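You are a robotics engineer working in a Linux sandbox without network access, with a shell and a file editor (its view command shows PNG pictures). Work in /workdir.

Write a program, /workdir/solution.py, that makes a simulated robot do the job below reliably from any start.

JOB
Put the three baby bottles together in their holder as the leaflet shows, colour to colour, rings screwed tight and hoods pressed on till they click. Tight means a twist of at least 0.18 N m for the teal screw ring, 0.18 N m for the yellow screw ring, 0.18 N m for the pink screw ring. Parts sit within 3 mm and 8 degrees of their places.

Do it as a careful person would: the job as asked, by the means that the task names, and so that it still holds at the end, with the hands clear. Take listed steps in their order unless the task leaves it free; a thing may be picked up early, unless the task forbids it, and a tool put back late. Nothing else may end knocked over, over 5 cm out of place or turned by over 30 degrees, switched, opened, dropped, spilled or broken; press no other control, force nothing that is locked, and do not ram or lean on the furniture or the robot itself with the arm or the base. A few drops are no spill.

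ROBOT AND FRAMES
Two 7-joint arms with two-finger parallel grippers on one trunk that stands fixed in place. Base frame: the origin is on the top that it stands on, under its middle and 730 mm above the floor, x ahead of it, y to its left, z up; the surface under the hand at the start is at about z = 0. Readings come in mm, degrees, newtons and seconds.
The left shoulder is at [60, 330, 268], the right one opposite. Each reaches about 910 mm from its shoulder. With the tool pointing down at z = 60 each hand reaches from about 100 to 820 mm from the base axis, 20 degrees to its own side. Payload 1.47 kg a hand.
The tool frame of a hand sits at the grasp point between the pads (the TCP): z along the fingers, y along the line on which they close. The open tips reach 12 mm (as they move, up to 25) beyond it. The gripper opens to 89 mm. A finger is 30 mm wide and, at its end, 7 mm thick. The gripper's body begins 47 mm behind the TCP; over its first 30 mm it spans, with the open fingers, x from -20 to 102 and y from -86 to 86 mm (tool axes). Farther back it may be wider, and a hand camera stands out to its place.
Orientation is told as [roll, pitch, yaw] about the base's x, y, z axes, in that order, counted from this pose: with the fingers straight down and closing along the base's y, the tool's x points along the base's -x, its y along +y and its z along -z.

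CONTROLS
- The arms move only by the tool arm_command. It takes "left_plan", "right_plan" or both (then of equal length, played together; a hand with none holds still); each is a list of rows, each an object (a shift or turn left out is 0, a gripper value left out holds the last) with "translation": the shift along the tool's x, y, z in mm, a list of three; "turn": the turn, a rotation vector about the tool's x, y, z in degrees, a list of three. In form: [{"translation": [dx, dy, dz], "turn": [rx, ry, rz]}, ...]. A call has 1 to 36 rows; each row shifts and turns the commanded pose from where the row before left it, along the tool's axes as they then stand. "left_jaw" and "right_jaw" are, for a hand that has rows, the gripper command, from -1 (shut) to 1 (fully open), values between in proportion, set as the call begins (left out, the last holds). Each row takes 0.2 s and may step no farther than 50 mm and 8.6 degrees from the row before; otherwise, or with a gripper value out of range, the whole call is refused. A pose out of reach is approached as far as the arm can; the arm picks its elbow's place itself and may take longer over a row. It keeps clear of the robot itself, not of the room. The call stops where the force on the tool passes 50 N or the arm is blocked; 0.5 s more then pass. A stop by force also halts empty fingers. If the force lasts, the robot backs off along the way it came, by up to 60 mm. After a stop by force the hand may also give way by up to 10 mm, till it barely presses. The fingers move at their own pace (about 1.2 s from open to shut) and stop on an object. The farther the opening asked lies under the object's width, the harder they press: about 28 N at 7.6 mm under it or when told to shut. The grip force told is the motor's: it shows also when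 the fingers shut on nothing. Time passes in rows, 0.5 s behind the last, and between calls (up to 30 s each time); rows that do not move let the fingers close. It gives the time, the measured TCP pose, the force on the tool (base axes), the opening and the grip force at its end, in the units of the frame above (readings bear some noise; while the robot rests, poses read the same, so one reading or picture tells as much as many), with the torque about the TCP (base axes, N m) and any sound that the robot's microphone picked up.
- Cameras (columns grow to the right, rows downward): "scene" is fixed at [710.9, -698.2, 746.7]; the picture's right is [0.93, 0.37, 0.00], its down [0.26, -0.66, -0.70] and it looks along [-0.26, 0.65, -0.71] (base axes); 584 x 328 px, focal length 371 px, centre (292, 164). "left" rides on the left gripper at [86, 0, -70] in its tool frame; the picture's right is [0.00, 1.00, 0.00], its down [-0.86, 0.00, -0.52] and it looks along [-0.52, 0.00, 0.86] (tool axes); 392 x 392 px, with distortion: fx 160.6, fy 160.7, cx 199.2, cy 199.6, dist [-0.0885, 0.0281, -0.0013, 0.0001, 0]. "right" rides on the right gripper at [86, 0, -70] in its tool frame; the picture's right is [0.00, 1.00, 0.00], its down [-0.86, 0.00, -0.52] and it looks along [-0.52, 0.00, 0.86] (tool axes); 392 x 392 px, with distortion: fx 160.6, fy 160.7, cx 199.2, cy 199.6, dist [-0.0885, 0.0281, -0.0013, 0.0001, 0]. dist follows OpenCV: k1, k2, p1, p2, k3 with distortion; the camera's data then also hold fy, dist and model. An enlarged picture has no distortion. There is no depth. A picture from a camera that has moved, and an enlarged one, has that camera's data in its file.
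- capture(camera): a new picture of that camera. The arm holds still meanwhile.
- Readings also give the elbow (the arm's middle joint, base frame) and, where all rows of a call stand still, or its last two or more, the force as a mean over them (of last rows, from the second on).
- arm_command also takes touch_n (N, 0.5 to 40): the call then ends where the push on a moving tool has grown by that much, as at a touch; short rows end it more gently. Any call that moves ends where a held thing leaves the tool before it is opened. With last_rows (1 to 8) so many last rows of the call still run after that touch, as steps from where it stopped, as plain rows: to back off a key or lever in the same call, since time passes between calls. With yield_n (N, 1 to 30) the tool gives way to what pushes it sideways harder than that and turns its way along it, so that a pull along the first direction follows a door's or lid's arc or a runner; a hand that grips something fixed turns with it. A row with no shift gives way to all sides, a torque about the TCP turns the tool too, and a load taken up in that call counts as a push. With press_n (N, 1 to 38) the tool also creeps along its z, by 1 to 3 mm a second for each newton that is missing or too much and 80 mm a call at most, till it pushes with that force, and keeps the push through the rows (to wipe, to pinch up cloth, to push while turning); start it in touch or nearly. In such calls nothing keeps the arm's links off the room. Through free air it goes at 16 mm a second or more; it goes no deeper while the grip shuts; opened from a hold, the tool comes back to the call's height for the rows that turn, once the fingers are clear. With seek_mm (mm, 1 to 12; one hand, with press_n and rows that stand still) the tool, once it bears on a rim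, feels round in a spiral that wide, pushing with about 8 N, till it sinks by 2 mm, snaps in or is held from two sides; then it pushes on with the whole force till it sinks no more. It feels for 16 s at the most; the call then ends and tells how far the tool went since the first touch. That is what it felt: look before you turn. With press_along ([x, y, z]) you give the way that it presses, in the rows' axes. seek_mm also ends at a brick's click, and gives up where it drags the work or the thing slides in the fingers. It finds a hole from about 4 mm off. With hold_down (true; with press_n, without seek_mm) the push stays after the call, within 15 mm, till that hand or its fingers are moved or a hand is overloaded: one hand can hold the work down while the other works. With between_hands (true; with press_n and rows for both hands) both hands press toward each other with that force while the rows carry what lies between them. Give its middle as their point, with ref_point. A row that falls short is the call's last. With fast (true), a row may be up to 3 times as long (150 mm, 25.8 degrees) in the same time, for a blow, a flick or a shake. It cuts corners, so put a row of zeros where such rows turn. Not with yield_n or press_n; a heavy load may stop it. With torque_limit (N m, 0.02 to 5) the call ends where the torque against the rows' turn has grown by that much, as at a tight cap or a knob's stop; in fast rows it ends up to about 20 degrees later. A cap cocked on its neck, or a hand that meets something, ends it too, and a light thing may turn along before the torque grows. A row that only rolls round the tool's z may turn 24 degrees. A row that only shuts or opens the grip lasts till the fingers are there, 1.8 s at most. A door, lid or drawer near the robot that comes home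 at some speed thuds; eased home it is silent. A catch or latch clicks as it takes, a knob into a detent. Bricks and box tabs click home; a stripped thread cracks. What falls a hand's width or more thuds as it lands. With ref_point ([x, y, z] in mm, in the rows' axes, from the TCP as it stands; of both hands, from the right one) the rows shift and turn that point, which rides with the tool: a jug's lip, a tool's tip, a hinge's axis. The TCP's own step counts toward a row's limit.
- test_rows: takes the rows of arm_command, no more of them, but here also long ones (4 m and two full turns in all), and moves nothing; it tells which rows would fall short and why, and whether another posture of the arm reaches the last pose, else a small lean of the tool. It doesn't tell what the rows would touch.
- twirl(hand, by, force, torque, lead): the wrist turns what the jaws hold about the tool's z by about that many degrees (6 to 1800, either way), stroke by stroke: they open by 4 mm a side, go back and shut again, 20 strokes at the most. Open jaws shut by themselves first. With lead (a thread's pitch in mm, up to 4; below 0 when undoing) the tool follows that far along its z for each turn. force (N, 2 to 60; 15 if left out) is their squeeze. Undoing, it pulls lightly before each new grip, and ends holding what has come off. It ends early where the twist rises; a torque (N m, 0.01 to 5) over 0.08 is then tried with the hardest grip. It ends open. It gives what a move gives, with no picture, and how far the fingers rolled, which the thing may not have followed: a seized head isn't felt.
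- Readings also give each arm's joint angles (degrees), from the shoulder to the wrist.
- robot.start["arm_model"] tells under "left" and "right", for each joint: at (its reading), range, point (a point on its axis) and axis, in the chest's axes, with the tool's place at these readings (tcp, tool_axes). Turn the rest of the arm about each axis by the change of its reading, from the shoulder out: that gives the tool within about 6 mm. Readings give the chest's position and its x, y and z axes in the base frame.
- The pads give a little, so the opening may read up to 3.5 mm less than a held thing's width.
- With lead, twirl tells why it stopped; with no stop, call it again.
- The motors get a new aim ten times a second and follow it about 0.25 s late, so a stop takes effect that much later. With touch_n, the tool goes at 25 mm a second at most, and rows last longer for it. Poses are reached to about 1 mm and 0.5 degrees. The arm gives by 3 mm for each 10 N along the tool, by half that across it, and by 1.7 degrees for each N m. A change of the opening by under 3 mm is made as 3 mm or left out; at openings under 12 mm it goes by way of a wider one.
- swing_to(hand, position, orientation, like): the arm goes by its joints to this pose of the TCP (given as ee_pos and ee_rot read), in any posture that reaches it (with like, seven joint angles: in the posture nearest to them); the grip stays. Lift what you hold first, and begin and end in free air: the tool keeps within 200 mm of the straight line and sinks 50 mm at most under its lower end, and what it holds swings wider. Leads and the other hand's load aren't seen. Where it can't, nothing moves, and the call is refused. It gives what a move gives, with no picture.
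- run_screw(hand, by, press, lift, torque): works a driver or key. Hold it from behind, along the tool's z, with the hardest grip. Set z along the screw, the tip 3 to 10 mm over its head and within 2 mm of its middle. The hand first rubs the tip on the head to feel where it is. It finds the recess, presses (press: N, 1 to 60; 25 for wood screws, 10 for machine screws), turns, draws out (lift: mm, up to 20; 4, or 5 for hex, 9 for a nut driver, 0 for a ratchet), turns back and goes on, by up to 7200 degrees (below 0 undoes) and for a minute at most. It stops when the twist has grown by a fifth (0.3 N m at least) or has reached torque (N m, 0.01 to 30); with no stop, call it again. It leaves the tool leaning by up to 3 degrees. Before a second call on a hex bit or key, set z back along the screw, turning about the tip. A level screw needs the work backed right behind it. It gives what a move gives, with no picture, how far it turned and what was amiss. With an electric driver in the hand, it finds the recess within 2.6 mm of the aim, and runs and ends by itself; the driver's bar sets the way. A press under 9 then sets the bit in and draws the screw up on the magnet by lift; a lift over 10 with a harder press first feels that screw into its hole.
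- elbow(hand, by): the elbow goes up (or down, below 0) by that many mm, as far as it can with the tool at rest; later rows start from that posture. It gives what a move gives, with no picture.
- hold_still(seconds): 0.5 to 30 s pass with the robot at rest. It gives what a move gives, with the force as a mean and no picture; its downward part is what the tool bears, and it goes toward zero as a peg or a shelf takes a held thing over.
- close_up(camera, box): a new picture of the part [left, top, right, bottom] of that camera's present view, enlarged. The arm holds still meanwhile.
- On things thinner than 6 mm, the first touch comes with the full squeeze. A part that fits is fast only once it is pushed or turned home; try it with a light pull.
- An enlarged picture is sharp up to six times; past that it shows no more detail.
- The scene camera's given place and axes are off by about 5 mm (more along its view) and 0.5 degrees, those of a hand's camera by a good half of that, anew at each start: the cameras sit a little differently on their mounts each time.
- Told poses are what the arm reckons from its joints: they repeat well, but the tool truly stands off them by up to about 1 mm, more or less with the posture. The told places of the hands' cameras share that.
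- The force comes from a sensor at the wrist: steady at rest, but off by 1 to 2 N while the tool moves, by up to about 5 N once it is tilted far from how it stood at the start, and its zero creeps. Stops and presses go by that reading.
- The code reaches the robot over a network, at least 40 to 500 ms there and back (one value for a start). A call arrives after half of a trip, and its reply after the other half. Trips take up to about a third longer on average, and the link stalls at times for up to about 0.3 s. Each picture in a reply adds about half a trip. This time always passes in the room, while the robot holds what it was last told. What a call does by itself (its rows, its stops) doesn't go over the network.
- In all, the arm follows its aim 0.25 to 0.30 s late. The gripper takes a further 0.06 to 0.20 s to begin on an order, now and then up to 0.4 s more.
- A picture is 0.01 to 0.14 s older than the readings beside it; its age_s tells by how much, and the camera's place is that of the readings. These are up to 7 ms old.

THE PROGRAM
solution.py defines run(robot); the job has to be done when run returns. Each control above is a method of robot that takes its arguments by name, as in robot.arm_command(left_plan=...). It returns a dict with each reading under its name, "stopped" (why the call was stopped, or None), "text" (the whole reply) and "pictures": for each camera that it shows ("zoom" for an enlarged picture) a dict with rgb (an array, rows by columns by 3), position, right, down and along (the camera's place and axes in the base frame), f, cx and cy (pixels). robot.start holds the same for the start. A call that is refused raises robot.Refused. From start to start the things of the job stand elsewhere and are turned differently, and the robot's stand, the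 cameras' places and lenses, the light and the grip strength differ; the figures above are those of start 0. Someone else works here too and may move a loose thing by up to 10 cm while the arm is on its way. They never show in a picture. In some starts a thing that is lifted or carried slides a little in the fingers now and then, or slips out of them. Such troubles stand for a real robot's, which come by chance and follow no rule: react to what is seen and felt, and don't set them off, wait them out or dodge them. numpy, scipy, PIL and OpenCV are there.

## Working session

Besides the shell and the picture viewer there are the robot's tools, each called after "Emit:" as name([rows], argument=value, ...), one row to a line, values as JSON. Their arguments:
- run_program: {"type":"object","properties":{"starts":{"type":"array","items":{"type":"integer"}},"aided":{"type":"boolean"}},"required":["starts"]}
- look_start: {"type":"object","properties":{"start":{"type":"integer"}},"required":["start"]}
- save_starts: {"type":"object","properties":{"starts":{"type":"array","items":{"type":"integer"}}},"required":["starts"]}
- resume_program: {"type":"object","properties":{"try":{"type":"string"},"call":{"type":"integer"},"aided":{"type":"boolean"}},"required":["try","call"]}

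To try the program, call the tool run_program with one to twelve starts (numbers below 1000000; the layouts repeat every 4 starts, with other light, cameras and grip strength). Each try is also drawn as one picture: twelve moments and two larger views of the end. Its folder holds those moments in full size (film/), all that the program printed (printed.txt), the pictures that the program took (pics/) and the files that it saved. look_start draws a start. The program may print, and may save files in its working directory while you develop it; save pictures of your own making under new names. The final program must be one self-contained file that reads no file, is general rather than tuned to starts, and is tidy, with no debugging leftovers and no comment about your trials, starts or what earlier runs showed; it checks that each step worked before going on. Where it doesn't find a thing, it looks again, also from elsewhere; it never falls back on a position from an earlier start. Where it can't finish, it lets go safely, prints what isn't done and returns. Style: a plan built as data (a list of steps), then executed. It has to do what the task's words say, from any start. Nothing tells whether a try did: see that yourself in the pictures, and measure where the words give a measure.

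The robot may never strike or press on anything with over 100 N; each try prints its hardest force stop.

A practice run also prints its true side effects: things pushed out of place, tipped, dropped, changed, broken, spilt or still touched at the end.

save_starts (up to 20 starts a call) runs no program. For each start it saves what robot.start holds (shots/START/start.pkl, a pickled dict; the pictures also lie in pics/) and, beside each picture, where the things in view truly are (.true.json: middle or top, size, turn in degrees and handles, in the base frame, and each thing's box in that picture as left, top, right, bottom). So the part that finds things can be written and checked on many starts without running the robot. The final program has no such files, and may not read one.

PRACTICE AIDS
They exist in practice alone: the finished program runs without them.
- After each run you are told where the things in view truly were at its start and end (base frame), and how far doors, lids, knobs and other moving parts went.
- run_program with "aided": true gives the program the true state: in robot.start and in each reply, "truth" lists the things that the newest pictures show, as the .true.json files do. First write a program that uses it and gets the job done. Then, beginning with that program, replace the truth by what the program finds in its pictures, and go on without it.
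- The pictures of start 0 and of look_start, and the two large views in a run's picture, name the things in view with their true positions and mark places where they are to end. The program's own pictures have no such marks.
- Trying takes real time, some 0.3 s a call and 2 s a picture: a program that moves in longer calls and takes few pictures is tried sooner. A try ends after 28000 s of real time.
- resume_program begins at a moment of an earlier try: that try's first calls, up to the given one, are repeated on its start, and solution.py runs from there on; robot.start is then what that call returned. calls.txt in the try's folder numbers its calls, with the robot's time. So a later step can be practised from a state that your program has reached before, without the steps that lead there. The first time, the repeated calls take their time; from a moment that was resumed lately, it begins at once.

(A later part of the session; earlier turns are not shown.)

Emit:
run_program(starts=[4,5,6,7,8,9,10,11], aided=true)

```text
start 4: the program ran to its end; ended at 744 s after 521 calls; force stops 0; side effects: none; picture: runs/025_start4/film.png
truly, at the start (base frame, mm): bottle holder middle [439.0, -38.0, 26.0], turned 90.0 degrees; teal vented bottle middle [382.0, -337.0, 57.0], turned 90.0 degrees; vent tube middle [492.0, -253.0, 43.0], turned 90.0 degrees; bottle nipple middle [365.0, 178.0, 29.0], turned 90.0 degrees; yellow vented bottle middle [381.0, -422.0, 57.0], turned 90.0 degrees; vent tube middle [492.0, -338.0, 43.0], turned 90.0 degrees; bottle nipple middle [366.0, 263.0, 29.0], turned 90.0 degrees; pink vented bottle middle [382.0, -252.0, 57.0], turned 90.0 degrees; vent tube middle [491.0, -423.0, 43.0], turned 90.0 degrees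; bottle nipple middle [366.0, 348.0, 29.0], turned 90.0 degrees; teal screw ring middle [451.0, 347.0, 20.0], turned 0.0 degrees; teal bottle hood middle [540.0, 176.0, 33.0], turned 0.0 degrees; yellow screw ring middle [450.0, 177.0, 20.0], turned 0.0 degrees; yellow bottle hood middle [541.0, 261.0, 33.0], turned 0.0 degrees; pink screw ring middle [451.0, 262.0, 20.0], turned 0.0 degrees; pink bottle hood middle [541.0, 346.0, 33.0], turned 0.0 degrees
truly, at the end (base frame, mm): bottle holder middle [439.0, -37.0, 26.0], turned 90.0 degrees; teal vented bottle middle [439.0, -122.0, 63.0], turned 115.0 degrees; bottle nipple middle [439.0, -122.0, 135.0], turned 84.0 degrees; yellow vented bottle middle [440.0, -37.0, 63.0], turned 105.0 degrees; bottle nipple middle [440.0, -38.0, 135.0], turned 104.0 degrees; pink vented bottle middle [440.0, 49.0, 63.0], turned 106.0 degrees; vent tube middle [440.0, 49.0, 85.0], turned 165.0 degrees; bottle nipple middle [440.0, 49.0, 135.0], turned 15.0 degrees; teal screw ring middle [439.0, -122.0, 111.0], turned -12.0 degrees; teal bottle hood middle [439.0, -122.0, 137.0], turned -45.0 degrees; yellow screw ring middle [440.0, -37.0, 111.0], turned 5.0 degrees; yellow bottle hood middle [440.0, -37.0, 137.0], turned -30.0 degrees; pink screw ring middle [440.0, 49.0, 111.0], turned -56.0 degrees; pink bottle hood middle [440.0, 49.0, 137.0], turned -60.0 degrees; grey project board middle [479.0, -38.0, 23.0], turned 90.0 degrees; baby bottle leaflet middle [162.0, -47.0, 133.0], turned 92.0 degrees
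[115 152] fit the vent (yellow): the right hand stopped: stopped in row 2 (right hand): the held thing left the tool; the commanded pose is now the measured one
[119 153] search: yellow vent from [ 492. -338.   10.] to [440.0, -38.0, 85.0] tilt 0 yaw 91.0 [51.0, 118.0]
[211 273] fit the nipple (pink): the pink nipple does not go onto the pink vent
[215 274] search: pink nipple from [366. 348.  10.] to [439.0, 50.0, 219.0] tilt 0 yaw 30.0 [199.0, 239.0]
[364 518] set the pink ring on: the pink ring does not go onto the pink nipple
[368 519] search: pink ring from [451. 262.  10.] to [438.0, 51.0, 205.0] tilt 0 yaw -45.0 [194.0, 215.0]
[521 744] All three bottles are put together.
[521 744] real: 1265 s, cpu 20 s

start 5: the program ran to its end; ended at 193 s after 158 calls; force stops 0; side effects: none; picture: runs/025_start5/film.png
truly, at the start (base frame, mm): bottle holder middle [431.0, 17.0, 26.0], turned 91.0 degrees; teal vented bottle middle [379.0, -283.0, 57.0], turned 91.0 degrees; vent tube middle [489.0, -197.0, 43.0], turned 91.0 degrees; bottle nipple middle [354.0, 232.0, 29.0], turned 91.0 degrees; yellow vented bottle middle [380.0, -368.0, 57.0], turned 91.0 degrees; vent tube middle [489.0, -282.0, 43.0], turned 91.0 degrees; bottle nipple middle [353.0, 317.0, 29.0], turned 91.0 degrees; pink vented bottle middle [379.0, -198.0, 57.0], turned 91.0 degrees; vent tube middle [490.0, -367.0, 43.0], turned 91.0 degrees; bottle nipple middle [352.0, 402.0, 29.0], turned 91.0 degrees; teal screw ring middle [437.0, 402.0, 20.0], turned 1.0 degrees; teal bottle hood middle [529.0, 233.0, 33.0], turned 1.0 degrees; yellow screw ring middle [439.0, 232.0, 20.0], turned 1.0 degrees; yellow bottle hood middle [528.0, 318.0, 33.0], turned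 1.0 degrees; pink screw ring middle [438.0, 317.0, 20.0], turned 1.0 degrees; pink bottle hood middle [527.0, 403.0, 33.0], turned 1.0 degrees
truly, at the end (base frame, mm): bottle holder middle [431.0, 17.0, 26.0], turned 91.0 degrees; teal vented bottle middle [432.0, -70.0, 63.0], turned 135.0 degrees; vent tube middle [432.0, -69.0, 85.0], turned 135.0 degrees; bottle nipple middle [354.0, 232.0, 29.0], turned 91.0 degrees; yellow vented bottle middle [431.0, 17.0, 63.0], turned 135.0 degrees; vent tube middle [600.0, -196.0, 22.0], turned -163.0 degrees; bottle nipple middle [353.0, 317.0, 29.0], turned 91.0 degrees; pink vented bottle middle [430.0, 102.0, 63.0], turned 135.0 degrees; vent tube middle [431.0, 17.0, 85.0], turned 122.0 degrees; bottle nipple middle [352.0, 402.0, 29.0], turned 91.0 degrees; teal screw ring middle [437.0, 402.0, 20.0], turned 1.0 degrees; teal bottle hood middle [529.0, 233.0, 33.0], turned 1.0 degrees; yellow screw ring middle [439.0, 232.0, 20.0], turned 1.0 degrees; yellow bottle hood middle [528.0, 318.0, 33.0], turned 1.0 degrees; pink screw ring middle [438.0, 317.0, 20.0], turned 1.0 degrees; pink bottle hood middle [527.0, 403.0, 33.0], turned 1.0 degrees
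[63 80] fit the bottle (yellow): the yellow bottle does not go onto the yellow hole
[67 81] search: yellow bottle from [ 380. -368.    9.] to [430.0, 17.0, 203.0] tilt 0 yaw 135.0 [154.0, 251.0]
[124 164] fit the vent (yellow): the right hand stopped: stopped in row 3 (right hand): the held thing left the tool; the commanded pose is now the measured one
[128 164] search: vent from [ 489. -282.   10.] to [600.0, -196.0, 22.0] tilt 75 yaw -163.0 [-8.0, 52.0]
[148 189] fit the vent (pink): the pink vent is not to be seen
[152 190] fit the vent (pink): the pink vent is not to be seen
[155 190] fit the vent (pink): the pink vent is not to be seen
[158 190] Not done: fit the vent (pink); fit the nipple (teal); fit the nipple (yellow); fit the nipple (pink); set the teal ring on; screw the teal ring down; tighten the teal ring; set the yellow ring on; screw the yellow ring down; tighten the yellow ring; set the pink ring on; screw the pink ring down; tighten the pink ring; set the teal hood on; press the teal hood till it clicks; set the yellow hood on; press the yellow hood till it clicks; set the pink hood on; press the pink hood till it clicks; take the hands clear
[158 190] real: 227 s, cpu 6 s

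start 6: the program ran to its end; ended at 714 s after 535 calls; force stops 0; side effects: none; picture: runs/025_start6/film.png
truly, at the start (base frame, mm): bottle holder middle [404.0, -66.0, 26.0], turned 135.0 degrees; teal vented bottle middle [577.0, -317.0, 57.0], turned 135.0 degrees; vent tube middle [595.0, -180.0, 43.0], turned 135.0 degrees; bottle nipple middle [200.0, 34.0, 29.0], turned 135.0 degrees; yellow vented bottle middle [637.0, -378.0, 57.0], turned 135.0 degrees; vent tube middle [655.0, -240.0, 43.0], turned 135.0 degrees; bottle nipple middle [140.0, 94.0, 29.0], turned 135.0 degrees; pink vented bottle middle [517.0, -257.0, 57.0], turned 135.0 degrees; vent tube middle [715.0, -300.0, 43.0], turned 135.0 degrees; bottle nipple middle [80.0, 154.0, 29.0], turned 135.0 degrees; teal screw ring middle [140.0, 214.0, 20.0], turned 45.0 degrees; teal bottle hood middle [324.0, 157.0, 33.0], turned 45.0 degrees; yellow screw ring middle [260.0, 94.0, 20.0], turned 45.0 degrees; yellow bottle hood middle [264.0, 217.0, 33.0], turned 45.0 degrees; pink screw ring middle [200.0, 154.0, 20.0], turned 45.0 degrees; pink bottle hood middle [204.0, 278.0, 33.0], turned 45.0 degrees
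truly, at the end (base frame, mm): bottle holder middle [405.0, -66.0, 26.0], turned 135.0 degrees; teal vented bottle middle [466.0, -128.0, 63.0], turned 159.0 degrees; bottle nipple middle [465.0, -128.0, 135.0], turned 108.0 degrees; yellow vented bottle middle [406.0, -66.0, 63.0], turned -155.0 degrees; bottle nipple middle [407.0, -65.0, 135.0], turned 38.0 degrees; pink vented bottle middle [344.0, -4.0, 63.0], turned 135.0 degrees; bottle nipple middle [344.0, -4.0, 135.0], turned 30.0 degrees; teal screw ring middle [466.0, -128.0, 111.0], turned -41.0 degrees; teal bottle hood middle [466.0, -128.0, 137.0], turned -30.0 degrees; yellow screw ring middle [406.0, -66.0, 111.0], turned 27.0 degrees; yellow bottle hood middle [406.0, -66.0, 137.0], turned -112.0 degrees; pink screw ring middle [344.0, -4.0, 111.0], turned -25.0 degrees; pink bottle hood middle [344.0, -4.0, 137.0], turned -76.0 degrees; grey project board middle [433.0, -38.0, 23.0], turned 135.0 degrees; baby bottle leaflet middle [254.0, -273.0, 133.0], turned 138.0 degrees
[166 197] fit the nipple (teal): the teal nipple does not go onto the teal vent
[170 198] search: teal nipple from [200.  34.  10.] to [465.0, -128.0, 220.0] tilt 1 yaw 121.0 [200.0, 240.0]
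[178 207] fit the nipple (teal): the teal nipple does not go onto the teal vent
[182 208] search: teal nipple from [200.  34.  10.] to [465.0, -128.0, 220.0] tilt 1 yaw 121.0 [200.0, 240.0]
[422 577] set the teal hood on: the teal hood is not where it was
[426 579] search: teal hood from [324. 157.   9.] to [363.0, 124.0, 33.0] tilt 0 yaw 45.0 [9.0, 57.0]
[442 605] set the teal hood on: the teal hood does not go onto the teal ring
[446 606] search: teal hood from [363. 124.   9.] to [464.0, -129.0, 208.0] tilt 0 yaw -30.0 [184.0, 232.0]
[535 714] All three bottles are put together.
[535 714] real: 1265 s, cpu 22 s

start 7: the program ran to its end; ended at 292 s after 213 calls; force stops 0; side effects: none; picture: runs/025_start7/film.png
truly, at the start (base frame, mm): bottle holder middle [443.0, 129.0, 26.0], turned 89.0 degrees; teal vented bottle middle [383.0, -170.0, 57.0], turned 89.0 degrees; vent tube middle [494.0, -87.0, 43.0], turned 89.0 degrees; bottle nipple middle [371.0, 345.0, 29.0], turned 89.0 degrees; yellow vented bottle middle [382.0, -255.0, 57.0], turned 89.0 degrees; vent tube middle [493.0, -172.0, 43.0], turned 89.0 degrees; bottle nipple middle [373.0, 430.0, 29.0], turned 89.0 degrees; pink vented bottle middle [384.0, -85.0, 57.0], turned 89.0 degrees; vent tube middle [492.0, -257.0, 43.0], turned 89.0 degrees; bottle nipple middle [374.0, 515.0, 29.0], turned 89.0 degrees; teal screw ring middle [459.0, 514.0, 20.0], turned -1.0 degrees; teal bottle hood middle [546.0, 343.0, 33.0], turned -1.0 degrees; yellow screw ring middle [456.0, 344.0, 20.0], turned -1.0 degrees; yellow bottle hood middle [548.0, 428.0, 33.0], turned -1.0 degrees; pink screw ring middle [458.0, 429.0, 20.0], turned -1.0 degrees; pink bottle hood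 middle [549.0, 513.0, 33.0], turned -1.0 degrees
truly, at the end (base frame, mm): bottle holder middle [443.0, 129.0, 26.0], turned 89.0 degrees; teal vented bottle middle [442.0, 43.0, 63.0], turned 129.0 degrees; vent tube middle [442.0, 43.0, 85.0], turned 133.0 degrees; bottle nipple middle [442.0, 43.0, 135.0], turned 75.0 degrees; yellow vented bottle middle [442.0, 129.0, 63.0], turned 134.0 degrees; vent tube middle [443.0, 129.0, 85.0], turned 119.0 degrees; bottle nipple middle [443.0, 129.0, 135.0], turned -2.0 degrees; pink vented bottle middle [444.0, 216.0, 63.0], turned 89.0 degrees; vent tube middle [444.0, 216.0, 85.0], turned -121.0 degrees; bottle nipple middle [376.0, 516.0, 29.0], turned 87.0 degrees; teal screw ring middle [459.0, 514.0, 20.0], turned -1.0 degrees; teal bottle hood middle [546.0, 343.0, 33.0], turned -1.0 degrees; yellow screw ring middle [456.0, 344.0, 20.0], turned -1.0 degrees; yellow bottle hood middle [548.0, 428.0, 33.0], turned -1.0 degrees; pink screw ring middle [458.0, 429.0, 20.0], turned -1.0 degrees; pink bottle hood middle [549.0, 513.0, 33.0], turned -1.0 degrees
[195 278] fit the nipple (pink): the left hand stopped: stopped in row 2 (left hand): the held thing left the tool; the commanded pose is now the measured one
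[202 284] fit the nipple (pink): the pink nipple has slipped out of the fingers
[209 290] fit the nipple (pink): the pink nipple has slipped out of the fingers
[213 291] Not done: fit the nipple (pink); set the teal ring on; screw the teal ring down; tighten the teal ring; set the yellow ring on; screw the yellow ring down; tighten the yellow ring; set the pink ring on; screw the pink ring down; tighten the pink ring; set the teal hood on; press the teal hood till it clicks; set the yellow hood on; press the yellow hood till it clicks; set the pink hood on; press the pink hood till it clicks; take the hands clear
[213 291] real: 360 s, cpu 9 s

start 8: the program ran to its end; ended at 859 s after 526 calls; force stops 0; side effects: none; picture: runs/025_start8/film.png
truly, at the start (base frame, mm): bottle holder middle [439.0, -38.0, 26.0], turned 90.0 degrees; teal vented bottle middle [382.0, -337.0, 57.0], turned 90.0 degrees; vent tube middle [492.0, -253.0, 43.0], turned 90.0 degrees; bottle nipple middle [365.0, 178.0, 29.0], turned 90.0 degrees; yellow vented bottle middle [381.0, -422.0, 57.0], turned 90.0 degrees; vent tube middle [492.0, -338.0, 43.0], turned 90.0 degrees; bottle nipple middle [366.0, 263.0, 29.0], turned 90.0 degrees; pink vented bottle middle [382.0, -252.0, 57.0], turned 90.0 degrees; vent tube middle [491.0, -423.0, 43.0], turned 90.0 degrees; bottle nipple middle [366.0, 348.0, 29.0], turned 90.0 degrees; teal screw ring middle [451.0, 347.0, 20.0], turned 0.0 degrees; teal bottle hood middle [540.0, 176.0, 33.0], turned 0.0 degrees; yellow screw ring middle [450.0, 177.0, 20.0], turned 0.0 degrees; yellow bottle hood middle [541.0, 261.0, 33.0], turned 0.0 degrees; pink screw ring middle [451.0, 262.0, 20.0], turned 0.0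 degrees; pink bottle hood middle [541.0, 346.0, 33.0], turned 0.0 degrees
truly, at the end (base frame, mm): bottle holder middle [439.0, -38.0, 26.0], turned 90.0 degrees; teal vented bottle middle [440.0, -124.0, 63.0], turned 118.0 degrees; yellow vented bottle middle [440.0, -38.0, 63.0], turned 102.0 degrees; pink vented bottle middle [440.0, 47.0, 63.0], turned 97.0 degrees; bottle nipple middle [440.0, 47.0, 135.0], turned -6.0 degrees; teal screw ring middle [440.0, -124.0, 111.0], turned -11.0 degrees; teal bottle hood middle [440.0, -124.0, 137.0], turned -45.0 degrees; yellow screw ring middle [440.0, -38.0, 111.0], turned -11.0 degrees; yellow bottle hood middle [440.0, -38.0, 137.0], turned -30.0 degrees; pink screw ring middle [440.0, 47.0, 111.0], turned -62.0 degrees; pink bottle hood middle [440.0, 47.0, 137.0], turned -61.0 degrees; grey project board middle [479.0, -38.0, 23.0], turned 90.0 degrees; baby bottle leaflet middle [162.0, -47.0, 133.0], turned 92.0 degrees; toddler t-shirt middle [342.0, -638.0, 35.0], its own corners (two of the hem, then the upper outer ends) [[435.0, -614.0, 4.0], [342.0, -608.0, 1.0], [266.0, -573.0, 3.0], [374.0, -734.0, 1.0]], the middle of its top edge [251.0, -679.0, 9.0], 22% lying open
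[47 70] fit the bottle (teal): the teal bottle does not go onto the teal hole
[51 72] search: teal bottle from [ 382. -337.    9.] to [440.0, -124.0, 203.0] tilt 0 yaw 135.0 [154.0, 251.0]
[209 314] fit the nipple (pink): the fingers did not shut on the nipple
[215 319] fit the nipple (pink): the nipple is not where it was
[219 321] search: nipple from [366. 348.  10.] to [340.0, 257.0, 29.0] tilt 0 yaw 81.0 [9.0, 48.0]
[526 858] All three bottles are put together.
[526 858] real: 1397 s, cpu 20 s

start 9: the program ran to its end; ended at 940 s after 549 calls; force stops 0; side effects: none; picture: runs/025_start9/film.png
truly, at the start (base frame, mm): bottle holder middle [431.0, 17.0, 26.0], turned 91.0 degrees; teal vented bottle middle [379.0, -283.0, 57.0], turned 91.0 degrees; vent tube middle [489.0, -197.0, 43.0], turned 91.0 degrees; bottle nipple middle [354.0, 232.0, 29.0], turned 91.0 degrees; yellow vented bottle middle [380.0, -368.0, 57.0], turned 91.0 degrees; vent tube middle [489.0, -282.0, 43.0], turned 91.0 degrees; bottle nipple middle [353.0, 317.0, 29.0], turned 91.0 degrees; pink vented bottle middle [379.0, -198.0, 57.0], turned 91.0 degrees; vent tube middle [490.0, -367.0, 43.0], turned 91.0 degrees; bottle nipple middle [352.0, 402.0, 29.0], turned 91.0 degrees; teal screw ring middle [437.0, 402.0, 20.0], turned 1.0 degrees; teal bottle hood middle [529.0, 233.0, 33.0], turned 1.0 degrees; yellow screw ring middle [439.0, 232.0, 20.0], turned 1.0 degrees; yellow bottle hood middle [528.0, 318.0, 33.0], turned 1.0 degrees; pink screw ring middle [438.0, 317.0, 20.0], turned 1.0 degrees; pink bottle hood middle [527.0, 403.0, 33.0], turned 1.0 degrees
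truly, at the end (base frame, mm): bottle holder middle [432.0, 17.0, 26.0], turned 91.0 degrees; teal vented bottle middle [433.0, -69.0, 63.0], turned 120.0 degrees; yellow vented bottle middle [432.0, 16.0, 63.0], turned 118.0 degrees; pink vented bottle middle [431.0, 102.0, 63.0], turned 109.0 degrees; bottle nipple middle [431.0, 103.0, 135.0], turned 3.0 degrees; teal screw ring middle [433.0, -69.0, 111.0], turned -100.0 degrees; teal bottle hood middle [433.0, -69.0, 137.0], turned -44.0 degrees; yellow screw ring middle [432.0, 16.0, 111.0], turned -17.0 degrees; yellow bottle hood middle [432.0, 16.0, 137.0], turned -30.0 degrees; pink screw ring middle [431.0, 102.0, 111.0], turned -49.0 degrees; pink bottle hood middle [431.0, 102.0, 137.0], turned -59.0 degrees; grey project board middle [471.0, 18.0, 23.0], turned 91.0 degrees; baby bottle leaflet middle [159.0, -19.0, 133.0], turned 90.0 degrees; toddler t-shirt middle [342.0, -638.0, 35.0], its own corners (two of the hem, then the upper outer ends) [[435.0, -614.0, 4.0], [342.0, -608.0, 1.0], [266.0, -573.0, 3.0], [374.0, -734.0, 1.0]], the middle of its top edge [251.0, -679.0, 9.0], 22% lying open
[45 69] fit the bottle (teal): the teal bottle does not go onto the teal hole
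[49 70] search: teal bottle from [ 379. -283.    9.] to [434.0, -69.0, 203.0] tilt 0 yaw 135.0 [155.0, 251.0]
[56 82] fit the bottle (teal): the teal bottle does not go onto the teal hole
[60 84] search: teal bottle from [ 379. -283.    9.] to [434.0, -69.0, 203.0] tilt 0 yaw 135.0 [155.0, 251.0]
[103 162] fit the bottle (pink): the pink bottle does not go onto the pink hole
[107 163] search: pink bottle from [ 379. -198.    9.] to [429.0, 104.0, 202.0] tilt 0 yaw 120.0 [154.0, 250.0]
[463 816] set the yellow hood on: the yellow hood does not go onto the yellow ring
[467 817] search: yellow hood from [528. 318.   9.] to [432.0, 16.0, 207.0] tilt 0 yaw -29.0 [182.0, 231.0]
[508 883] set the pink hood on: the pink hood does not go onto the pink ring
[512 885] search: pink hood from [527. 403.   9.] to [429.0, 103.0, 207.0] tilt 0 yaw -59.0 [182.0, 231.0]
[522 901] set the pink hood on: the pink hood does not go onto the pink ring
[526 902] search: pink hood from [527. 403.   9.] to [429.0, 103.0, 207.0] tilt 0 yaw -59.0 [183.0, 231.0]
[549 940] All three bottles are put together.
[549 940] real: 1515 s, cpu 20 s

start 10: the program ran to its end; ended at 866 s after 541 calls; force stops 0; side effects: none; picture: runs/025_start10/film.png
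truly, at the start (base frame, mm): bottle holder middle [404.0, -66.0, 26.0], turned 135.0 degrees; teal vented bottle middle [577.0, -317.0, 57.0], turned 135.0 degrees; vent tube middle [595.0, -180.0, 43.0], turned 135.0 degrees; bottle nipple middle [200.0, 34.0, 29.0], turned 135.0 degrees; yellow vented bottle middle [637.0, -378.0, 57.0], turned 135.0 degrees; vent tube middle [655.0, -240.0, 43.0], turned 135.0 degrees; bottle nipple middle [140.0, 94.0, 29.0], turned 135.0 degrees; pink vented bottle middle [517.0, -257.0, 57.0], turned 135.0 degrees; vent tube middle [715.0, -300.0, 43.0], turned 135.0 degrees; bottle nipple middle [80.0, 154.0, 29.0], turned 135.0 degrees; teal screw ring middle [140.0, 214.0, 20.0], turned 45.0 degrees; teal bottle hood middle [324.0, 157.0, 33.0], turned 45.0 degrees; yellow screw ring middle [260.0, 94.0, 20.0], turned 45.0 degrees; yellow bottle hood middle [264.0, 217.0, 33.0], turned 45.0 degrees; pink screw ring middle [200.0, 154.0, 20.0], turned 45.0 degrees; pink bottle hood middle [204.0, 278.0, 33.0], turned 45.0 degrees
truly, at the end (base frame, mm): bottle holder middle [405.0, -66.0, 26.0], turned 135.0 degrees; teal vented bottle middle [466.0, -128.0, 63.0], turned 166.0 degrees; yellow vented bottle middle [405.0, -66.0, 63.0], turned -150.0 degrees; pink vented bottle middle [344.0, -5.0, 63.0], turned 134.0 degrees; bottle nipple middle [343.0, -5.0, 135.0], turned 31.0 degrees; teal screw ring middle [466.0, -128.0, 111.0], turned -40.0 degrees; teal bottle hood middle [466.0, -128.0, 137.0], turned 0.0 degrees; yellow screw ring middle [405.0, -66.0, 111.0], turned 34.0 degrees; yellow bottle hood middle [405.0, -66.0, 137.0], turned -105.0 degrees; pink screw ring middle [344.0, -5.0, 111.0], turned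 -26.0 degrees; pink bottle hood middle [344.0, -5.0, 137.0], turned -75.0 degrees; grey project board middle [433.0, -38.0, 23.0], turned 135.0 degrees; baby bottle leaflet middle [250.0, -276.0, 133.0], turned 138.0 degrees
[197 286] fit the nipple (yellow): the yellow nipple does not go onto the yellow vent
[201 288] search: yellow nipple from [140.  94.  10.] to [406.0, -66.0, 220.0] tilt 0 yaw 59.0 [200.0, 239.0]
[230 333] fit the nipple (pink): the pink nipple does not go onto the pink vent
[234 335] search: pink nipple from [ 80. 154.  10.] to [343.0, -4.0, 219.0] tilt 1 yaw 60.0 [199.0, 239.0]
[513 831] set the pink hood on: the pink hood does not go onto the pink ring
[517 832] search: pink hood from [204. 278.   9.] to [343.0, -6.0, 207.0] tilt 0 yaw -75.0 [183.0, 231.0]
[541 866] All three bottles are put together.
[541 866] real: 1453 s, cpu 20 s

start 11: the program ran to its end; ended at 729 s after 523 calls; force stops 0; side effects: none; picture: runs/025_start11/film.png
truly, at the start (base frame, mm): bottle holder middle [443.0, 129.0, 26.0], turned 89.0 degrees; teal vented bottle middle [383.0, -170.0, 57.0], turned 89.0 degrees; vent tube middle [494.0, -87.0, 43.0], turned 89.0 degrees; bottle nipple middle [371.0, 345.0, 29.0], turned 89.0 degrees; yellow vented bottle middle [382.0, -255.0, 57.0], turned 89.0 degrees; vent tube middle [493.0, -172.0, 43.0], turned 89.0 degrees; bottle nipple middle [373.0, 430.0, 29.0], turned 89.0 degrees; pink vented bottle middle [384.0, -85.0, 57.0], turned 89.0 degrees; vent tube middle [492.0, -257.0, 43.0], turned 89.0 degrees; bottle nipple middle [374.0, 515.0, 29.0], turned 89.0 degrees; teal screw ring middle [459.0, 514.0, 20.0], turned -1.0 degrees; teal bottle hood middle [546.0, 343.0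, 33.0], turned -1.0 degrees; yellow screw ring middle [456.0, 344.0, 20.0], turned -1.0 degrees; yellow bottle hood middle [548.0, 428.0, 33.0], turned -1.0 degrees; pink screw ring middle [458.0, 429.0, 20.0], turned -1.0 degrees; pink bottle hood middle [549.0, 513.0, 33.0], turned -1.0 degrees
truly, at the end (base frame, mm): bottle holder middle [443.0, 129.0, 26.0], turned 89.0 degrees; teal vented bottle middle [441.0, 43.0, 63.0], turned 117.0 degrees; bottle nipple middle [441.0, 43.0, 135.0], turned 59.0 degrees; yellow vented bottle middle [444.0, 129.0, 63.0], turned 114.0 degrees; bottle nipple middle [445.0, 129.0, 135.0], turned -17.0 degrees; pink vented bottle middle [446.0, 215.0, 63.0], turned 74.0 degrees; bottle nipple middle [447.0, 214.0, 135.0], turned -2.0 degrees; teal screw ring middle [441.0, 43.0, 111.0], turned -101.0 degrees; teal bottle hood middle [441.0, 43.0, 137.0], turned -17.0 degrees; yellow screw ring middle [444.0, 129.0, 111.0], turned -5.0 degrees; yellow bottle hood middle [444.0, 129.0, 137.0], turned -121.0 degrees; pink screw ring middle [446.0, 215.0, 111.0], turned -56.0 degrees; pink bottle hood middle [446.0, 215.0, 137.0], turned -91.0 degrees; grey project board middle [483.0, 129.0, 23.0], turned 89.0 degrees; baby bottle leaflet middle [171.0, -24.0, 133.0], turned 94.0 degrees
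[69 85] fit the bottle (yellow): the yellow bottle does not go onto the yellow hole
[73 87] search: yellow bottle from [ 382. -255.    9.] to [441.0, 128.0, 202.0] tilt 0 yaw 129.0 [154.0, 250.0]
[83 99] fit the bottle (yellow): the yellow bottle does not go onto the yellow hole
[87 100] search: yellow bottle from [ 382. -255.    9.] to [443.0, 130.0, 203.0] tilt 0 yaw 129.0 [154.0, 251.0]
[210 257] slide: yellow nipple [0.4 0.1 4.7] tilt 0
[250 307] slide: teal ring [ 0.1 -0.9  5.8] tilt 0
[523 729] All three bottles are put together.
[523 729] real: 1212 s, cpu 19 s
```

```bash
cd /workdir; cat > lg.sh <<'EOF'
#!/bin/bash
# lg.sh run from to
awk -v a=$2 -v b=$3 '{ if ($1+0>0) n=$1+0; if (n>=a && n<=b) print }' runs/$1/log.txt | grep -v -E "^[0-9]+ (close_up|capture) *(left|right|scene)? *$" | sed 's/arm_c //; s/ J\[[^]]*\]//; s/plan: //; s/stopped in row//; s/the force on the tool.*/TOUCH/; s/; the commanded.*//' | cut -c1-${4:-170}
EOF
chmod +x lg.sh; echo 4; ./lg.sh 025_start4 105 116; ./lg.sh 025_start4 205 211;  ./lg.sh 025_start4 358 364; echo 5; ./lg.sh 025_start5 57 63; ./lg.sh 025_start5 116 125; echo 7; ./lg.sh 025_start7 188 196; echo 8; ./lg.sh 025_start8 198 216
```

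```text
4
105 [140] r swing  p[455.5,-299.7,123.7] r[0.0,0.0,134.9] F[-0.2,-0.2,-0.3] M0.01 w56.0 g0.1  
   seen vent [ 492.  -338.     9.5] off [0. 0. 0.] tilt 0 yaw 90.0
107 [142] r {2,jaw: 56} p[491.4,-337.5,123.2] r[-0.1,0.1,134.9] F[-0.2,0.1,0.1] M0.01 w56.0 g0.0  
108 [144] r {4,touch_n: 5} p[491.9,-337.7,92.2] r[-0.1,0.1,134.9] F[-0.2,-0.1,-0.1] M0.0 w56.0 g0.1  
   seen vent [ 492.  -338.     9.5] off [0. 0. 0.] tilt 0 yaw 90.0
110 [146] r {1,jaw: 31} p[491.9,-337.6,92.5] r[-0.1,0.1,134.9] F[-0.3,-0.1,0.1] M0.0 w38.8 g20.5  
111 [148] r {3} p[491.8,-337.8,219.3] r[-0.1,0.1,134.9] F[-0.1,0.0,-0.2] M0.0 w38.8 g20.8  
   held vent [ 0.1  0.1 83.8] change [-0.1  0.1  0.8] tilt 1
113 [150] r swing  p[402.4,-2.0,223.9] r[0.0,0.1,135.2] F[0.0,-0.6,0.3] M0.01 w38.8 g20.7  
   seen yellow bottle [439. -38.  15.] off [0. 0. 0.] tilt 0 yaw 120.0
115 [152] r {2} p[440.1,-38.7,224.8] r[0.0,0.0,135.2] F[-0.2,0.2,0.2] M0.01 w30.4 g0.1  2 (right hand): the held thing left the tool
## fit the vent (yellow): the right hand stopped:  2 (right hand): the held thing left the tool
116 [153] r {1} p[439.4,-38.1,230.4] r[0.0,0.1,135.1] F[0.0,-0.1,0.1] M0.01 w30.4 g0.0  
205 [265] l swing  p[412.7,96.9,206.3] r[-0.1,-0.2,120.1] F[0.2,-0.1,-0.1] M0.0 w24.4 g5.6 want [30,-7,4,129,0,59,-27]  
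   seen pink vent [439.   50.   51.5] off [0. 0. 0.] tilt 0 yaw 180.0
207 [266] l {2} p[438.7,51.0,206.4] r[-0.1,-0.2,120.1] F[0.0,-0.1,0.0] M0.0 w24.4 g5.6  
   held pink nipple [ 1.1  0.3 29.9] change [-0.   0.7 -0. ] tilt 0
209 [268] l {1} p[438.6,51.3,206.3] r[-0.1,-0.2,120.1] F[0.2,-0.4,0.1] M0.0 w24.4 g5.5  
210 [271] l {6,touch_n: 5} p[438.6,51.2,154.5] r[-0.1,-0.2,120.1] F[0.0,-0.3,0.5] M0.0 w24.4 g5.4  
211 [273] l {5,touch_n: 3} p[439.0,51.1,148.1] r[-0.1,-0.2,120.1] F[0.1,-0.2,0.5] M0.0 w24.4 g5.1  4 (left hand): TOUCH
## fit the nipple (pink): the pink nipple does not go onto the pink vent
358 [510] l swing  p[414.0,94.9,211.1] r[0.1,-0.2,120.2] F[0.4,-0.5,-0.2] M-0.01 w45.6 g27.6  
   seen pink nipple [439.   50.  115.5] off [0. 0. 0.] tilt 0 yaw 30.0
360 [512] l {2} p[439.8,50.2,212.1] r[0.0,-0.2,120.2] F[0.5,-0.4,-0.4] M0.0 w45.6 g27.3  
   held pink ring [ 0.4 -0.1 35.6] change [ 0.8 -0.1  0.1] tilt 0
362 [514] l {1} p[439.1,51.3,211.8] r[0.1,-0.2,120.2] F[0.4,-0.4,-0.4] M-0.01 w45.6 g27.9  
363 [516] l {6,touch_n: 5} p[438.7,50.8,157.6] r[0.0,-0.2,120.2] F[0.6,-0.5,0.0] M0.0 w45.6 g27.9  
364 [518] l {7,touch_n: 3} p[438.4,51.1,153.7] r[0.1,-0.2,120.2] F[0.4,-0.4,-0.1] M-0.01 w45.6 g27.4  3 (left hand): TOUCH
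## set the pink ring on: the pink ring does not go onto the pink nipple
5
57 [70] r swing  p[395.4,52.4,210.1] r[0.2,-0.1,134.8] F[-0.1,0.2,-0.1] M0.0 w52.0 g21.8  
   seen yellow hole [431.  17.  43.] off [0. 0. 0.] tilt 0 yaw 91.0
59 [73] r {2} p[431.1,17.6,209.0] r[0.2,0.0,134.8] F[-0.2,0.1,0.0] M0.01 w52.0 g22.7  
   held yellow bottle [ 1.1 -0.5 76. ] change [ 0.9 -0.4 -0.4] tilt 0
61 [74] r {1} p[429.9,17.6,209.3] r[0.2,-0.1,134.8] F[-0.3,0.0,-0.2] M0.0 w52.0 g22.8  
62 [78] r {9,touch_n: 5} p[429.8,17.6,124.8] r[0.3,-0.1,134.8] F[0.0,0.1,0.0] M0.01 w52.0 g22.3  
63 [80] r {13,touch_n: 3} p[429.9,17.5,114.8] r[0.3,0.0,134.8] F[-0.1,-0.5,0.6] M0.01 w52.0 g22.1  6 (right hand): TOUCH
## fit the bottle (yellow): the yellow bottle does not go onto the yellow hole
116 [153] r {1} p[432.0,-69.7,162.6] r[-0.2,0.1,134.8] F[-0.1,0.0,0.2] M-0.01 w55.6 g0.2  
   seen teal vent [432.  -69.   51.5] off [0.  1.  0.5] tilt 0 yaw 135.0
## fit the vent (yellow)
118 [156] r swing  p[463.3,-235.9,123.7] r[0.1,0.1,120.1] F[-0.3,0.2,0.3] M-0.01 w55.6 g0.1 want [30,-2,-17,138,-1,44,74]  
   seen vent [ 489.  -282.     9.5] off [0. 0. 0.] tilt 0 yaw 91.0
120 [158] r {2,jaw: 56} p[488.7,-281.8,122.6] r[0.1,0.1,120.1] F[-0.2,0.1,0.2] M0.0 w55.6 g0.0  
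121 [160] r {4,touch_n: 5} p[488.8,-281.5,92.1] r[0.1,0.1,120.1] F[-0.2,-0.1,0.3] M0.0 w55.6 g0.1  
   seen vent [ 489.  -282.     9.5] off [0. 0. 0.] tilt 0 yaw 91.0
123 [162] r {1,jaw: 31} p[488.8,-281.5,92.2] r[0.1,0.1,120.1] F[-0.3,-0.1,0.5] M0.0 w38.8 g26.4  
124 [164] r {3} p[488.5,-280.9,218.2] r[-0.2,0.1,120.1] F[-0.2,-0.2,-0.2] M-0.01 w31.3 g0.2  3 (right hand): the held thing left the tool
## fit the vent (yellow): the right hand stopped:  3 (right hand): the held thing left the tool
125 [164] r {1} p[488.6,-281.3,230.5] r[-0.2,0.1,120.1] F[0.2,0.1,-0.3] M-0.01 w31.3 g0.1  
7
188 [268] l swing  p[329.1,488.7,169.9] r[-0.2,0.0,-150.0] F[0.1,-0.1,-0.1] M0.0 w49.6 g0.0  
189 [270] l swing  p[329.3,489.2,95.2] r[-0.1,0.0,-150.0] F[0.0,-0.1,-0.2] M0.0 w49.6 g0.1  
   seen nipple [374.  515.    9.5] off [0. 0. 0.] tilt 0 yaw 89.0
191 [271] l {2,jaw: 50} p[374.0,514.9,94.7] r[-0.1,-0.2,-150.1] F[0.4,-0.2,-0.1] M-0.01 w49.6 g0.0  
192 [274] l {6,touch_n: 5} p[373.6,514.7,38.6] r[-0.1,-0.1,-150.1] F[0.0,-0.1,-0.3] M0.0 w49.6 g0.2  
   seen nipple [374.  515.    9.5] off [0. 0. 0.] tilt 0 yaw 89.0
194 [276] l {1,jaw: 22} p[373.5,514.8,39.2] r[-0.1,0.0,-150.1] F[0.1,-0.1,0.9] M0.0 w24.0 g4.4  
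195 [278] l {2} p[373.7,515.4,89.8] r[-0.1,0.0,-150.0] F[0.1,-0.1,-0.3] M-0.01 w21.8 g0.0  2 (left hand): the held thing left the tool
## fit the nipple (pink): the left hand stopped:  2 (left hand): the held thing left the tool
196 [280] l {4} p[374.1,515.2,230.4] r[-0.2,0.0,-150.0] F[-0.1,0.0,-0.3] M0.0 w21.8 g0.0  
8
198 [296] l {1} p[439.5,-37.1,154.5] r[0.0,-0.1,75.2] F[0.3,0.0,-0.3] M0.01 w24.0 g4.3  
199 [298] l {5,touch_n: 3} p[439.7,-37.4,147.1] r[0.0,-0.1,75.2] F[0.6,0.0,0.2] M0.01 w24.0 g5.2  5 (left hand): TOUCH
200 [300] l {1,jaw: 50} p[439.6,-37.3,147.0] r[0.0,-0.1,75.2] F[0.4,0.2,-0.3] M0.01 w50.6 g0.1  
201 [301] l {2} p[439.0,-37.1,199.7] r[0.0,0.0,75.2] F[0.3,0.1,-0.2] M0.01 w50.6 g0.0  
   seen yellow nipple [439.  -38.  115.5] off [0.  0.  0.5] tilt 0 yaw 120.0
## fit the nipple (pink)
203 [305] l swing  p[313.6,348.1,96.0] r[-0.1,0.1,180.0] F[0.5,0.0,-0.3] M0.01 w50.6 g0.0  
   seen nipple [366.  348.    9.5] off [0. 0. 0.] tilt 0 yaw 90.0
205 [307] l {2,jaw: 50} p[366.3,348.7,95.2] r[-0.2,0.0,179.8] F[0.3,0.3,-0.2] M0.01 w50.6 g0.0  
206 [310] l {6,touch_n: 5} p[365.6,348.0,38.9] r[-0.2,0.0,179.8] F[0.6,0.3,-0.2] M0.01 w50.6 g0.0  
   seen nipple [366.  348.    9.5] off [0. 0. 0.] tilt 0 yaw 90.0
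208 [312] l {1,jaw: 22} p[366.0,348.1,39.2] r[-0.2,0.1,179.8] F[0.5,0.2,0.1] M0.01 w18.9 g17.8  
209 [314] l {1,jaw: 50} p[365.9,348.1,39.1] r[-0.2,0.1,179.8] F[0.3,0.3,-0.2] M0.01 w49.6 g0.1  
## fit the nipple (pink): the fingers did not shut on the nipple
210 [316] l {5} p[366.7,348.2,230.1] r[0.0,0.1,179.8] F[0.1,0.1,-0.5] M0.01 w49.6 g0.1  
## fit the nipple (pink)
214 [319] l swing  p[316.2,334.3,95.5] r[0.1,0.1,-164.9] F[0.7,0.0,0.0] M0.01 w49.6 g0.0  
   seen nipple [344.  271.    9.5] off [-22. -77.   0.] tilt 0 yaw 79.0
## fit the nipple (pink): the nipple is not where it was
216 [321] l {3} p[315.7,334.7,230.8] r[0.2,0.3,-165.0] F[1.0,0.1,0.2] M0.0 w49.6 g0.0  
```

```bash
cd /workdir; echo 6; ./lg.sh 025_start6 152 166; ./lg.sh 025_start6 418 422; ./lg.sh 025_start6 436 442;  echo 11; ./lg.sh 025_start11 201 217; ./lg.sh 025_start11 241 256; echo 9; ./lg.sh 025_start9 40 45; ./lg.sh 025_start9 458 463; grep -h -B0 "snap" runs/025*/log.txt | grep -o "F\[[^]]*\]" | tr '\n' ' '
```

```text
6
   seen nipple [200.   34.    9.5] off [0. 0. 0.] tilt 0 yaw 135.0
153 [183] r {2,jaw: 50} p[199.8,33.7,95.4] r[0.0,0.0,-165.1] F[0.0,0.3,0.2] M-0.01 w50.0 g0.0  
154 [186] r {6,touch_n: 5} p[200.0,33.6,38.3] r[0.0,0.1,-165.2] F[0.2,0.2,0.4] M-0.01 w50.0 g0.0  
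   seen nipple [200.   34.    9.5] off [0. 0. 0.] tilt 0 yaw 135.0
156 [187] r {1,jaw: 22} p[199.8,33.9,38.8] r[-0.1,0.1,-165.1] F[-0.1,0.0,1.6] M0.0 w23.9 g4.5  
157 [188] r {2} p[199.7,33.5,107.3] r[-0.1,0.1,-165.1] F[0.1,0.3,0.0] M-0.02 w23.9 g4.4  
   held nipple [-0.9  0.4 29.8] change [-1.   0.4  0.5] tilt 0
159 [190] r swing  p[199.4,33.1,170.5] r[-0.1,0.2,-165.1] F[0.1,0.1,-0.1] M-0.01 w23.9 g4.7  
160 [192] r swing  p[413.9,-127.0,170.1] r[-0.1,0.2,180.0] F[0.1,0.1,0.0] M0.0 w23.9 g4.6  
   seen teal vent [ 465.  -128.    51.5] off [0. 0. 0.] tilt 0 yaw 179.0
162 [193] r {2} p[465.8,-127.7,169.9] r[-0.1,0.1,180.0] F[-0.3,0.0,0.0] M0.0 w23.9 g4.4  
   held teal nipple [ 0.1 -0.6 29.4] change [ 1.  -1.  -0.4] tilt 0
164 [194] r {1} p[464.7,-128.0,169.9] r[-0.1,0.2,180.0] F[-0.2,0.1,-0.1] M-0.01 w23.9 g4.6  
165 [196] r {2,touch_n: 5} p[464.8,-128.2,154.3] r[-0.1,0.2,180.0] F[0.1,0.2,0.0] M-0.01 w23.9 g5.1  
166 [197] r {5,touch_n: 3} p[465.3,-127.5,147.5] r[-0.2,0.2,180.0] F[0.1,0.1,0.3] M0.01 w23.9 g4.7  5 (right hand): TOUCH
## fit the nipple (teal): the teal nipple does not go onto the teal vent
418 [570] r {1,jaw: 70} p[335.6,-10.4,74.4] r[0.0,-51.8,39.0] F[-0.3,-0.3,0.1] M0.0 w69.5 g0.0  
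419 [573] r {9} p[312.5,-29.5,199.1] r[-0.1,-51.8,39.1] F[-0.2,-0.3,0.2] M0.0 w69.5 g0.1  
## set the teal hood on
420 [576] r swing  p[360.6,120.6,170.3] r[-0.1,0.1,-44.8] F[0.1,-0.1,-0.4] M0.0 w69.5 g0.1  
421 [577] r swing  p[360.7,121.2,104.9] r[-0.1,0.1,-44.8] F[0.4,0.3,0.1] M0.01 w69.5 g0.1  
   seen teal hood [363. 124.   9.] off [ 39. -33.   0.] tilt 0 yaw 45.0
## set the teal hood on: the teal hood is not where it was
436 [598] l swing  p[414.0,-127.4,223.7] r[-0.3,-0.3,-179.9] F[-0.4,0.6,-0.4] M0.0 w49.1 g16.7  
   seen teal ring [ 465.  -128.   100.5] off [0. 0. 0.] tilt 0 yaw -41.0
438 [600] l {2} p[465.1,-128.1,223.3] r[-0.3,-0.3,-179.9] F[-0.1,0.5,-0.6] M-0.01 w49.1 g16.5  
   held teal hood [ 0.1  0.1 47.3] change [1.  0.  0.3] tilt 0
440 [601] l {1} p[465.1,-128.2,224.2] r[-0.3,-0.3,-179.8] F[-0.3,0.3,-0.4] M-0.01 w49.1 g17.1  
441 [603] l {5,touch_n: 5} p[464.7,-128.2,176.3] r[0.2,-0.3,-179.8] F[-0.3,0.3,-0.4] M0.0 w53.5 g28.0  
442 [605] l {7,touch_n: 3} p[464.6,-128.0,167.9] r[0.2,-0.3,-179.9] F[-0.4,0.3,0.4] M0.01 w53.5 g28.1  5 (left hand): TOUCH
## set the teal hood on: the teal hood does not go onto the teal ring
11
201 [248] l {2,jaw: 50} p[373.5,430.4,95.4] r[0.1,-0.1,-150.0] F[0.8,0.1,0.2] M0.0 w50.1 g0.1  
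202 [251] l {6,touch_n: 5} p[372.5,429.9,38.1] r[0.0,-0.1,-150.0] F[0.7,-0.5,-0.1] M0.01 w50.1 g0.0  
   seen nipple [373.  430.    9.5] off [0. 0. 0.] tilt 0 yaw 89.0
204 [252] l {1,jaw: 22} p[372.6,429.8,38.8] r[0.1,-0.1,-150.0] F[0.1,-0.4,0.8] M-0.01 w24.4 g5.7  
205 [253] l {2} p[372.1,429.6,107.2] r[0.1,0.0,-149.9] F[0.6,0.1,0.1] M-0.01 w24.4 g5.4  
   held nipple [ 1.   0.1 29.7] change [0.5 0.1 0.4] tilt 0
207 [256] l swing  p[416.8,175.5,206.3] r[0.2,0.0,119.8] F[0.2,0.0,0.0] M0.0 w24.4 g5.4  
   seen yellow vent [443.  130.   51.5] off [0. 0. 0.] tilt 0 yaw 119.0
209 [257] l {2} p[442.6,130.3,205.9] r[0.3,-0.1,120.0] F[0.7,-0.3,-0.1] M-0.01 w24.4 g5.4  
   held yellow nipple [ 1.4  0.1 34.4] change [0.4 0.1 4.7] tilt 0
## slide: yellow nipple [0.4 0.1 4.7] tilt 0
211 [258] l {1} p[442.8,131.6,211.4] r[0.3,0.0,120.0] F[0.6,-0.1,-0.2] M-0.01 w24.4 g5.5  
212 [261] l {6,touch_n: 5} p[442.5,131.4,158.8] r[0.3,-0.1,120.0] F[0.4,0.0,0.5] M0.01 w24.4 g5.0  
213 [262] l {5,touch_n: 3} p[442.3,131.9,151.4] r[0.3,0.0,120.0] F[0.6,-0.3,0.8] M0.0 w24.4 g5.2  5 (left hand): TOUCH
214 [264] l {1,jaw: 50} p[442.2,132.0,151.3] r[0.3,0.0,120.0] F[0.5,-0.1,0.5] M0.0 w50.1 g0.1  
215 [265] l {2} p[441.7,131.9,199.4] r[0.3,0.0,120.0] F[0.0,-0.3,0.2] M0.0 w50.1 g0.1  
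   seen yellow nipple [443.  130.  115.5] off [0.  0.  0.5] tilt 0 yaw -2.0
## fit the nipple (pink)
217 [268] l swing  p[330.1,487.9,169.7] r[0.1,0.0,-150.0] F[0.4,0.0,-0.1] M0.0 w50.1 g0.1  
241 [300] l {6,touch_n: 5} p[458.7,514.0,45.5] r[0.0,0.1,-135.1] F[0.4,-0.3,0.2] M0.01 w64.0 g0.1  
   seen teal ring [459.  514.    9.5] off [0. 0. 0.] tilt 0 yaw -1.0
243 [302] l {1,jaw: 37} p[458.6,514.1,45.6] r[0.0,0.1,-135.0] F[0.4,-0.2,0.3] M0.01 w45.6 g24.5  
244 [303] l {2} p[459.1,514.1,122.9] r[0.0,0.1,-135.0] F[0.4,-0.2,0.6] M0.01 w45.6 g24.4  
   held teal ring [ 0.5  0.7 36.4] change [0.4 0.7 0.3] tilt 0
246 [304] l swing  p[459.5,514.5,219.7] r[0.1,0.1,-135.0] F[0.4,-0.1,0.3] M0.01 w44.9 g23.0  
247 [306] l swing  p[403.7,80.2,212.7] r[-0.1,0.0,135.1] F[0.3,0.2,0.0] M0.0 w44.9 g22.8  
   seen teal nipple [441.   43.  115.5] off [0. 0. 0.] tilt 0 yaw 75.0
249 [307] l {2} p[441.4,43.2,212.7] r[-0.1,0.0,135.0] F[0.5,-0.2,0.3] M0.0 w44.9 g22.1  
   held teal ring [ 0.6 -0.2 42.2] change [ 0.1 -0.9  5.8] tilt 0
## slide: teal ring [ 0.1 -0.9  5.8] tilt 0
251 [308] l {1} p[439.9,42.9,218.7] r[-0.1,0.0,135.0] F[0.3,0.0,0.2] M0.0 w44.9 g22.1  
252 [311] l {6,touch_n: 5} p[440.0,43.4,163.5] r[-0.1,-0.1,135.0] F[0.2,0.1,0.0] M0.02 w44.9 g22.2  
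253 [313] l {7,touch_n: 3} p[440.7,43.0,152.6] r[-0.1,-0.1,135.0] F[0.2,0.1,0.3] M0.01 w44.9 g22.4  7 (left hand): TOUCH
254 [315] l {1,jaw: 64} p[440.7,42.9,152.6] r[-0.1,0.0,135.0] F[0.3,0.0,0.4] M0.0 w64.0 g0.1  
255 [316] l {1} p[440.1,43.2,172.2] r[-0.1,0.0,135.0] F[0.4,-0.2,0.1] M-0.01 w64.0 g0.0  
   seen teal ring [441.   43.  106.5] off [0.  0.  0.5] tilt 0 yaw -90.0
## screw the teal ring down
9
   seen teal hole [432.5 -69.   43. ] off [0. 0. 0.] tilt 0 yaw 91.0
41 [63] r {2} p[432.6,-68.5,140.4] r[-0.2,0.2,134.9] F[0.1,0.1,-0.3] M-0.01 w52.0 g22.4  
   held teal bottle [-0.3  1.  75.4] change [-0.3  0.7 -0.2] tilt 0
43 [65] r {1} p[433.9,-68.6,140.4] r[-0.3,0.2,134.9] F[0.2,0.3,-0.3] M-0.02 w52.0 g22.4  
44 [67] r {2,touch_n: 5} p[433.3,-68.9,124.6] r[-0.2,0.2,134.9] F[0.2,0.3,-0.1] M0.0 w52.0 g22.5  
45 [69] r {13,touch_n: 3} p[433.5,-68.6,114.6] r[-0.2,0.2,134.9] F[-0.3,-0.2,0.7] M-0.02 w52.0 g22.3  6 (right hand): TOUCH
## fit the bottle (teal): the teal bottle does not go onto the teal hole
458 [807] l {2} p[432.2,16.3,231.7] r[0.1,0.0,60.1] F[0.7,0.1,-0.3] M-0.01 w48.8 g21.3  
   held yellow hood [ 0.4 -0.1 48.7] change [0.3 0.2 0.6] tilt 0
460 [809] l {1} p[432.3,16.4,232.4] r[0.1,0.0,60.0] F[0.3,0.1,0.0] M-0.01 w48.8 g20.7  
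461 [812] l {6,touch_n: 5} p[432.5,16.1,177.5] r[0.1,0.0,60.0] F[0.5,0.0,0.0] M-0.01 w53.6 g27.9  
462 [814] l {1} p[432.4,16.1,177.4] r[0.1,0.0,60.0] F[0.5,0.0,0.0] M0.0 w53.6 g27.8  
463 [816] l {7,touch_n: 3} p[432.3,16.2,165.4] r[0.1,0.0,60.0] F[0.5,0.0,0.7] M-0.01 w53.6 g27.8  6 (left hand): TOUCH
## set the yellow hood on: the yellow hood does not go onto the yellow ring
F[-0.5,0.5,19.7] F[0.1,-0.7,18.1] F[-0.9,-0.1,17.9] F[-1.0,-0.6,31.5] F[-1.1,0.6,19.1] F[-2.1,0.4,25.3] F[0.5,0.0,19.4] F[0.4,0.8,29.0] F[-0.3,0.4,27.4] F[-0.8,0.0,19.0] F[-1.4,-0.9,28.5] F[-0.5,-0.6,28.9] F[0.2,1.8,31.2] F[1.0,1.9,28.4] F[0.0,1.5,23.0] F[0.1,0.3,16.0] F[0.2,0.3,22.6] F[-0.2,0.7,21.9] 
```

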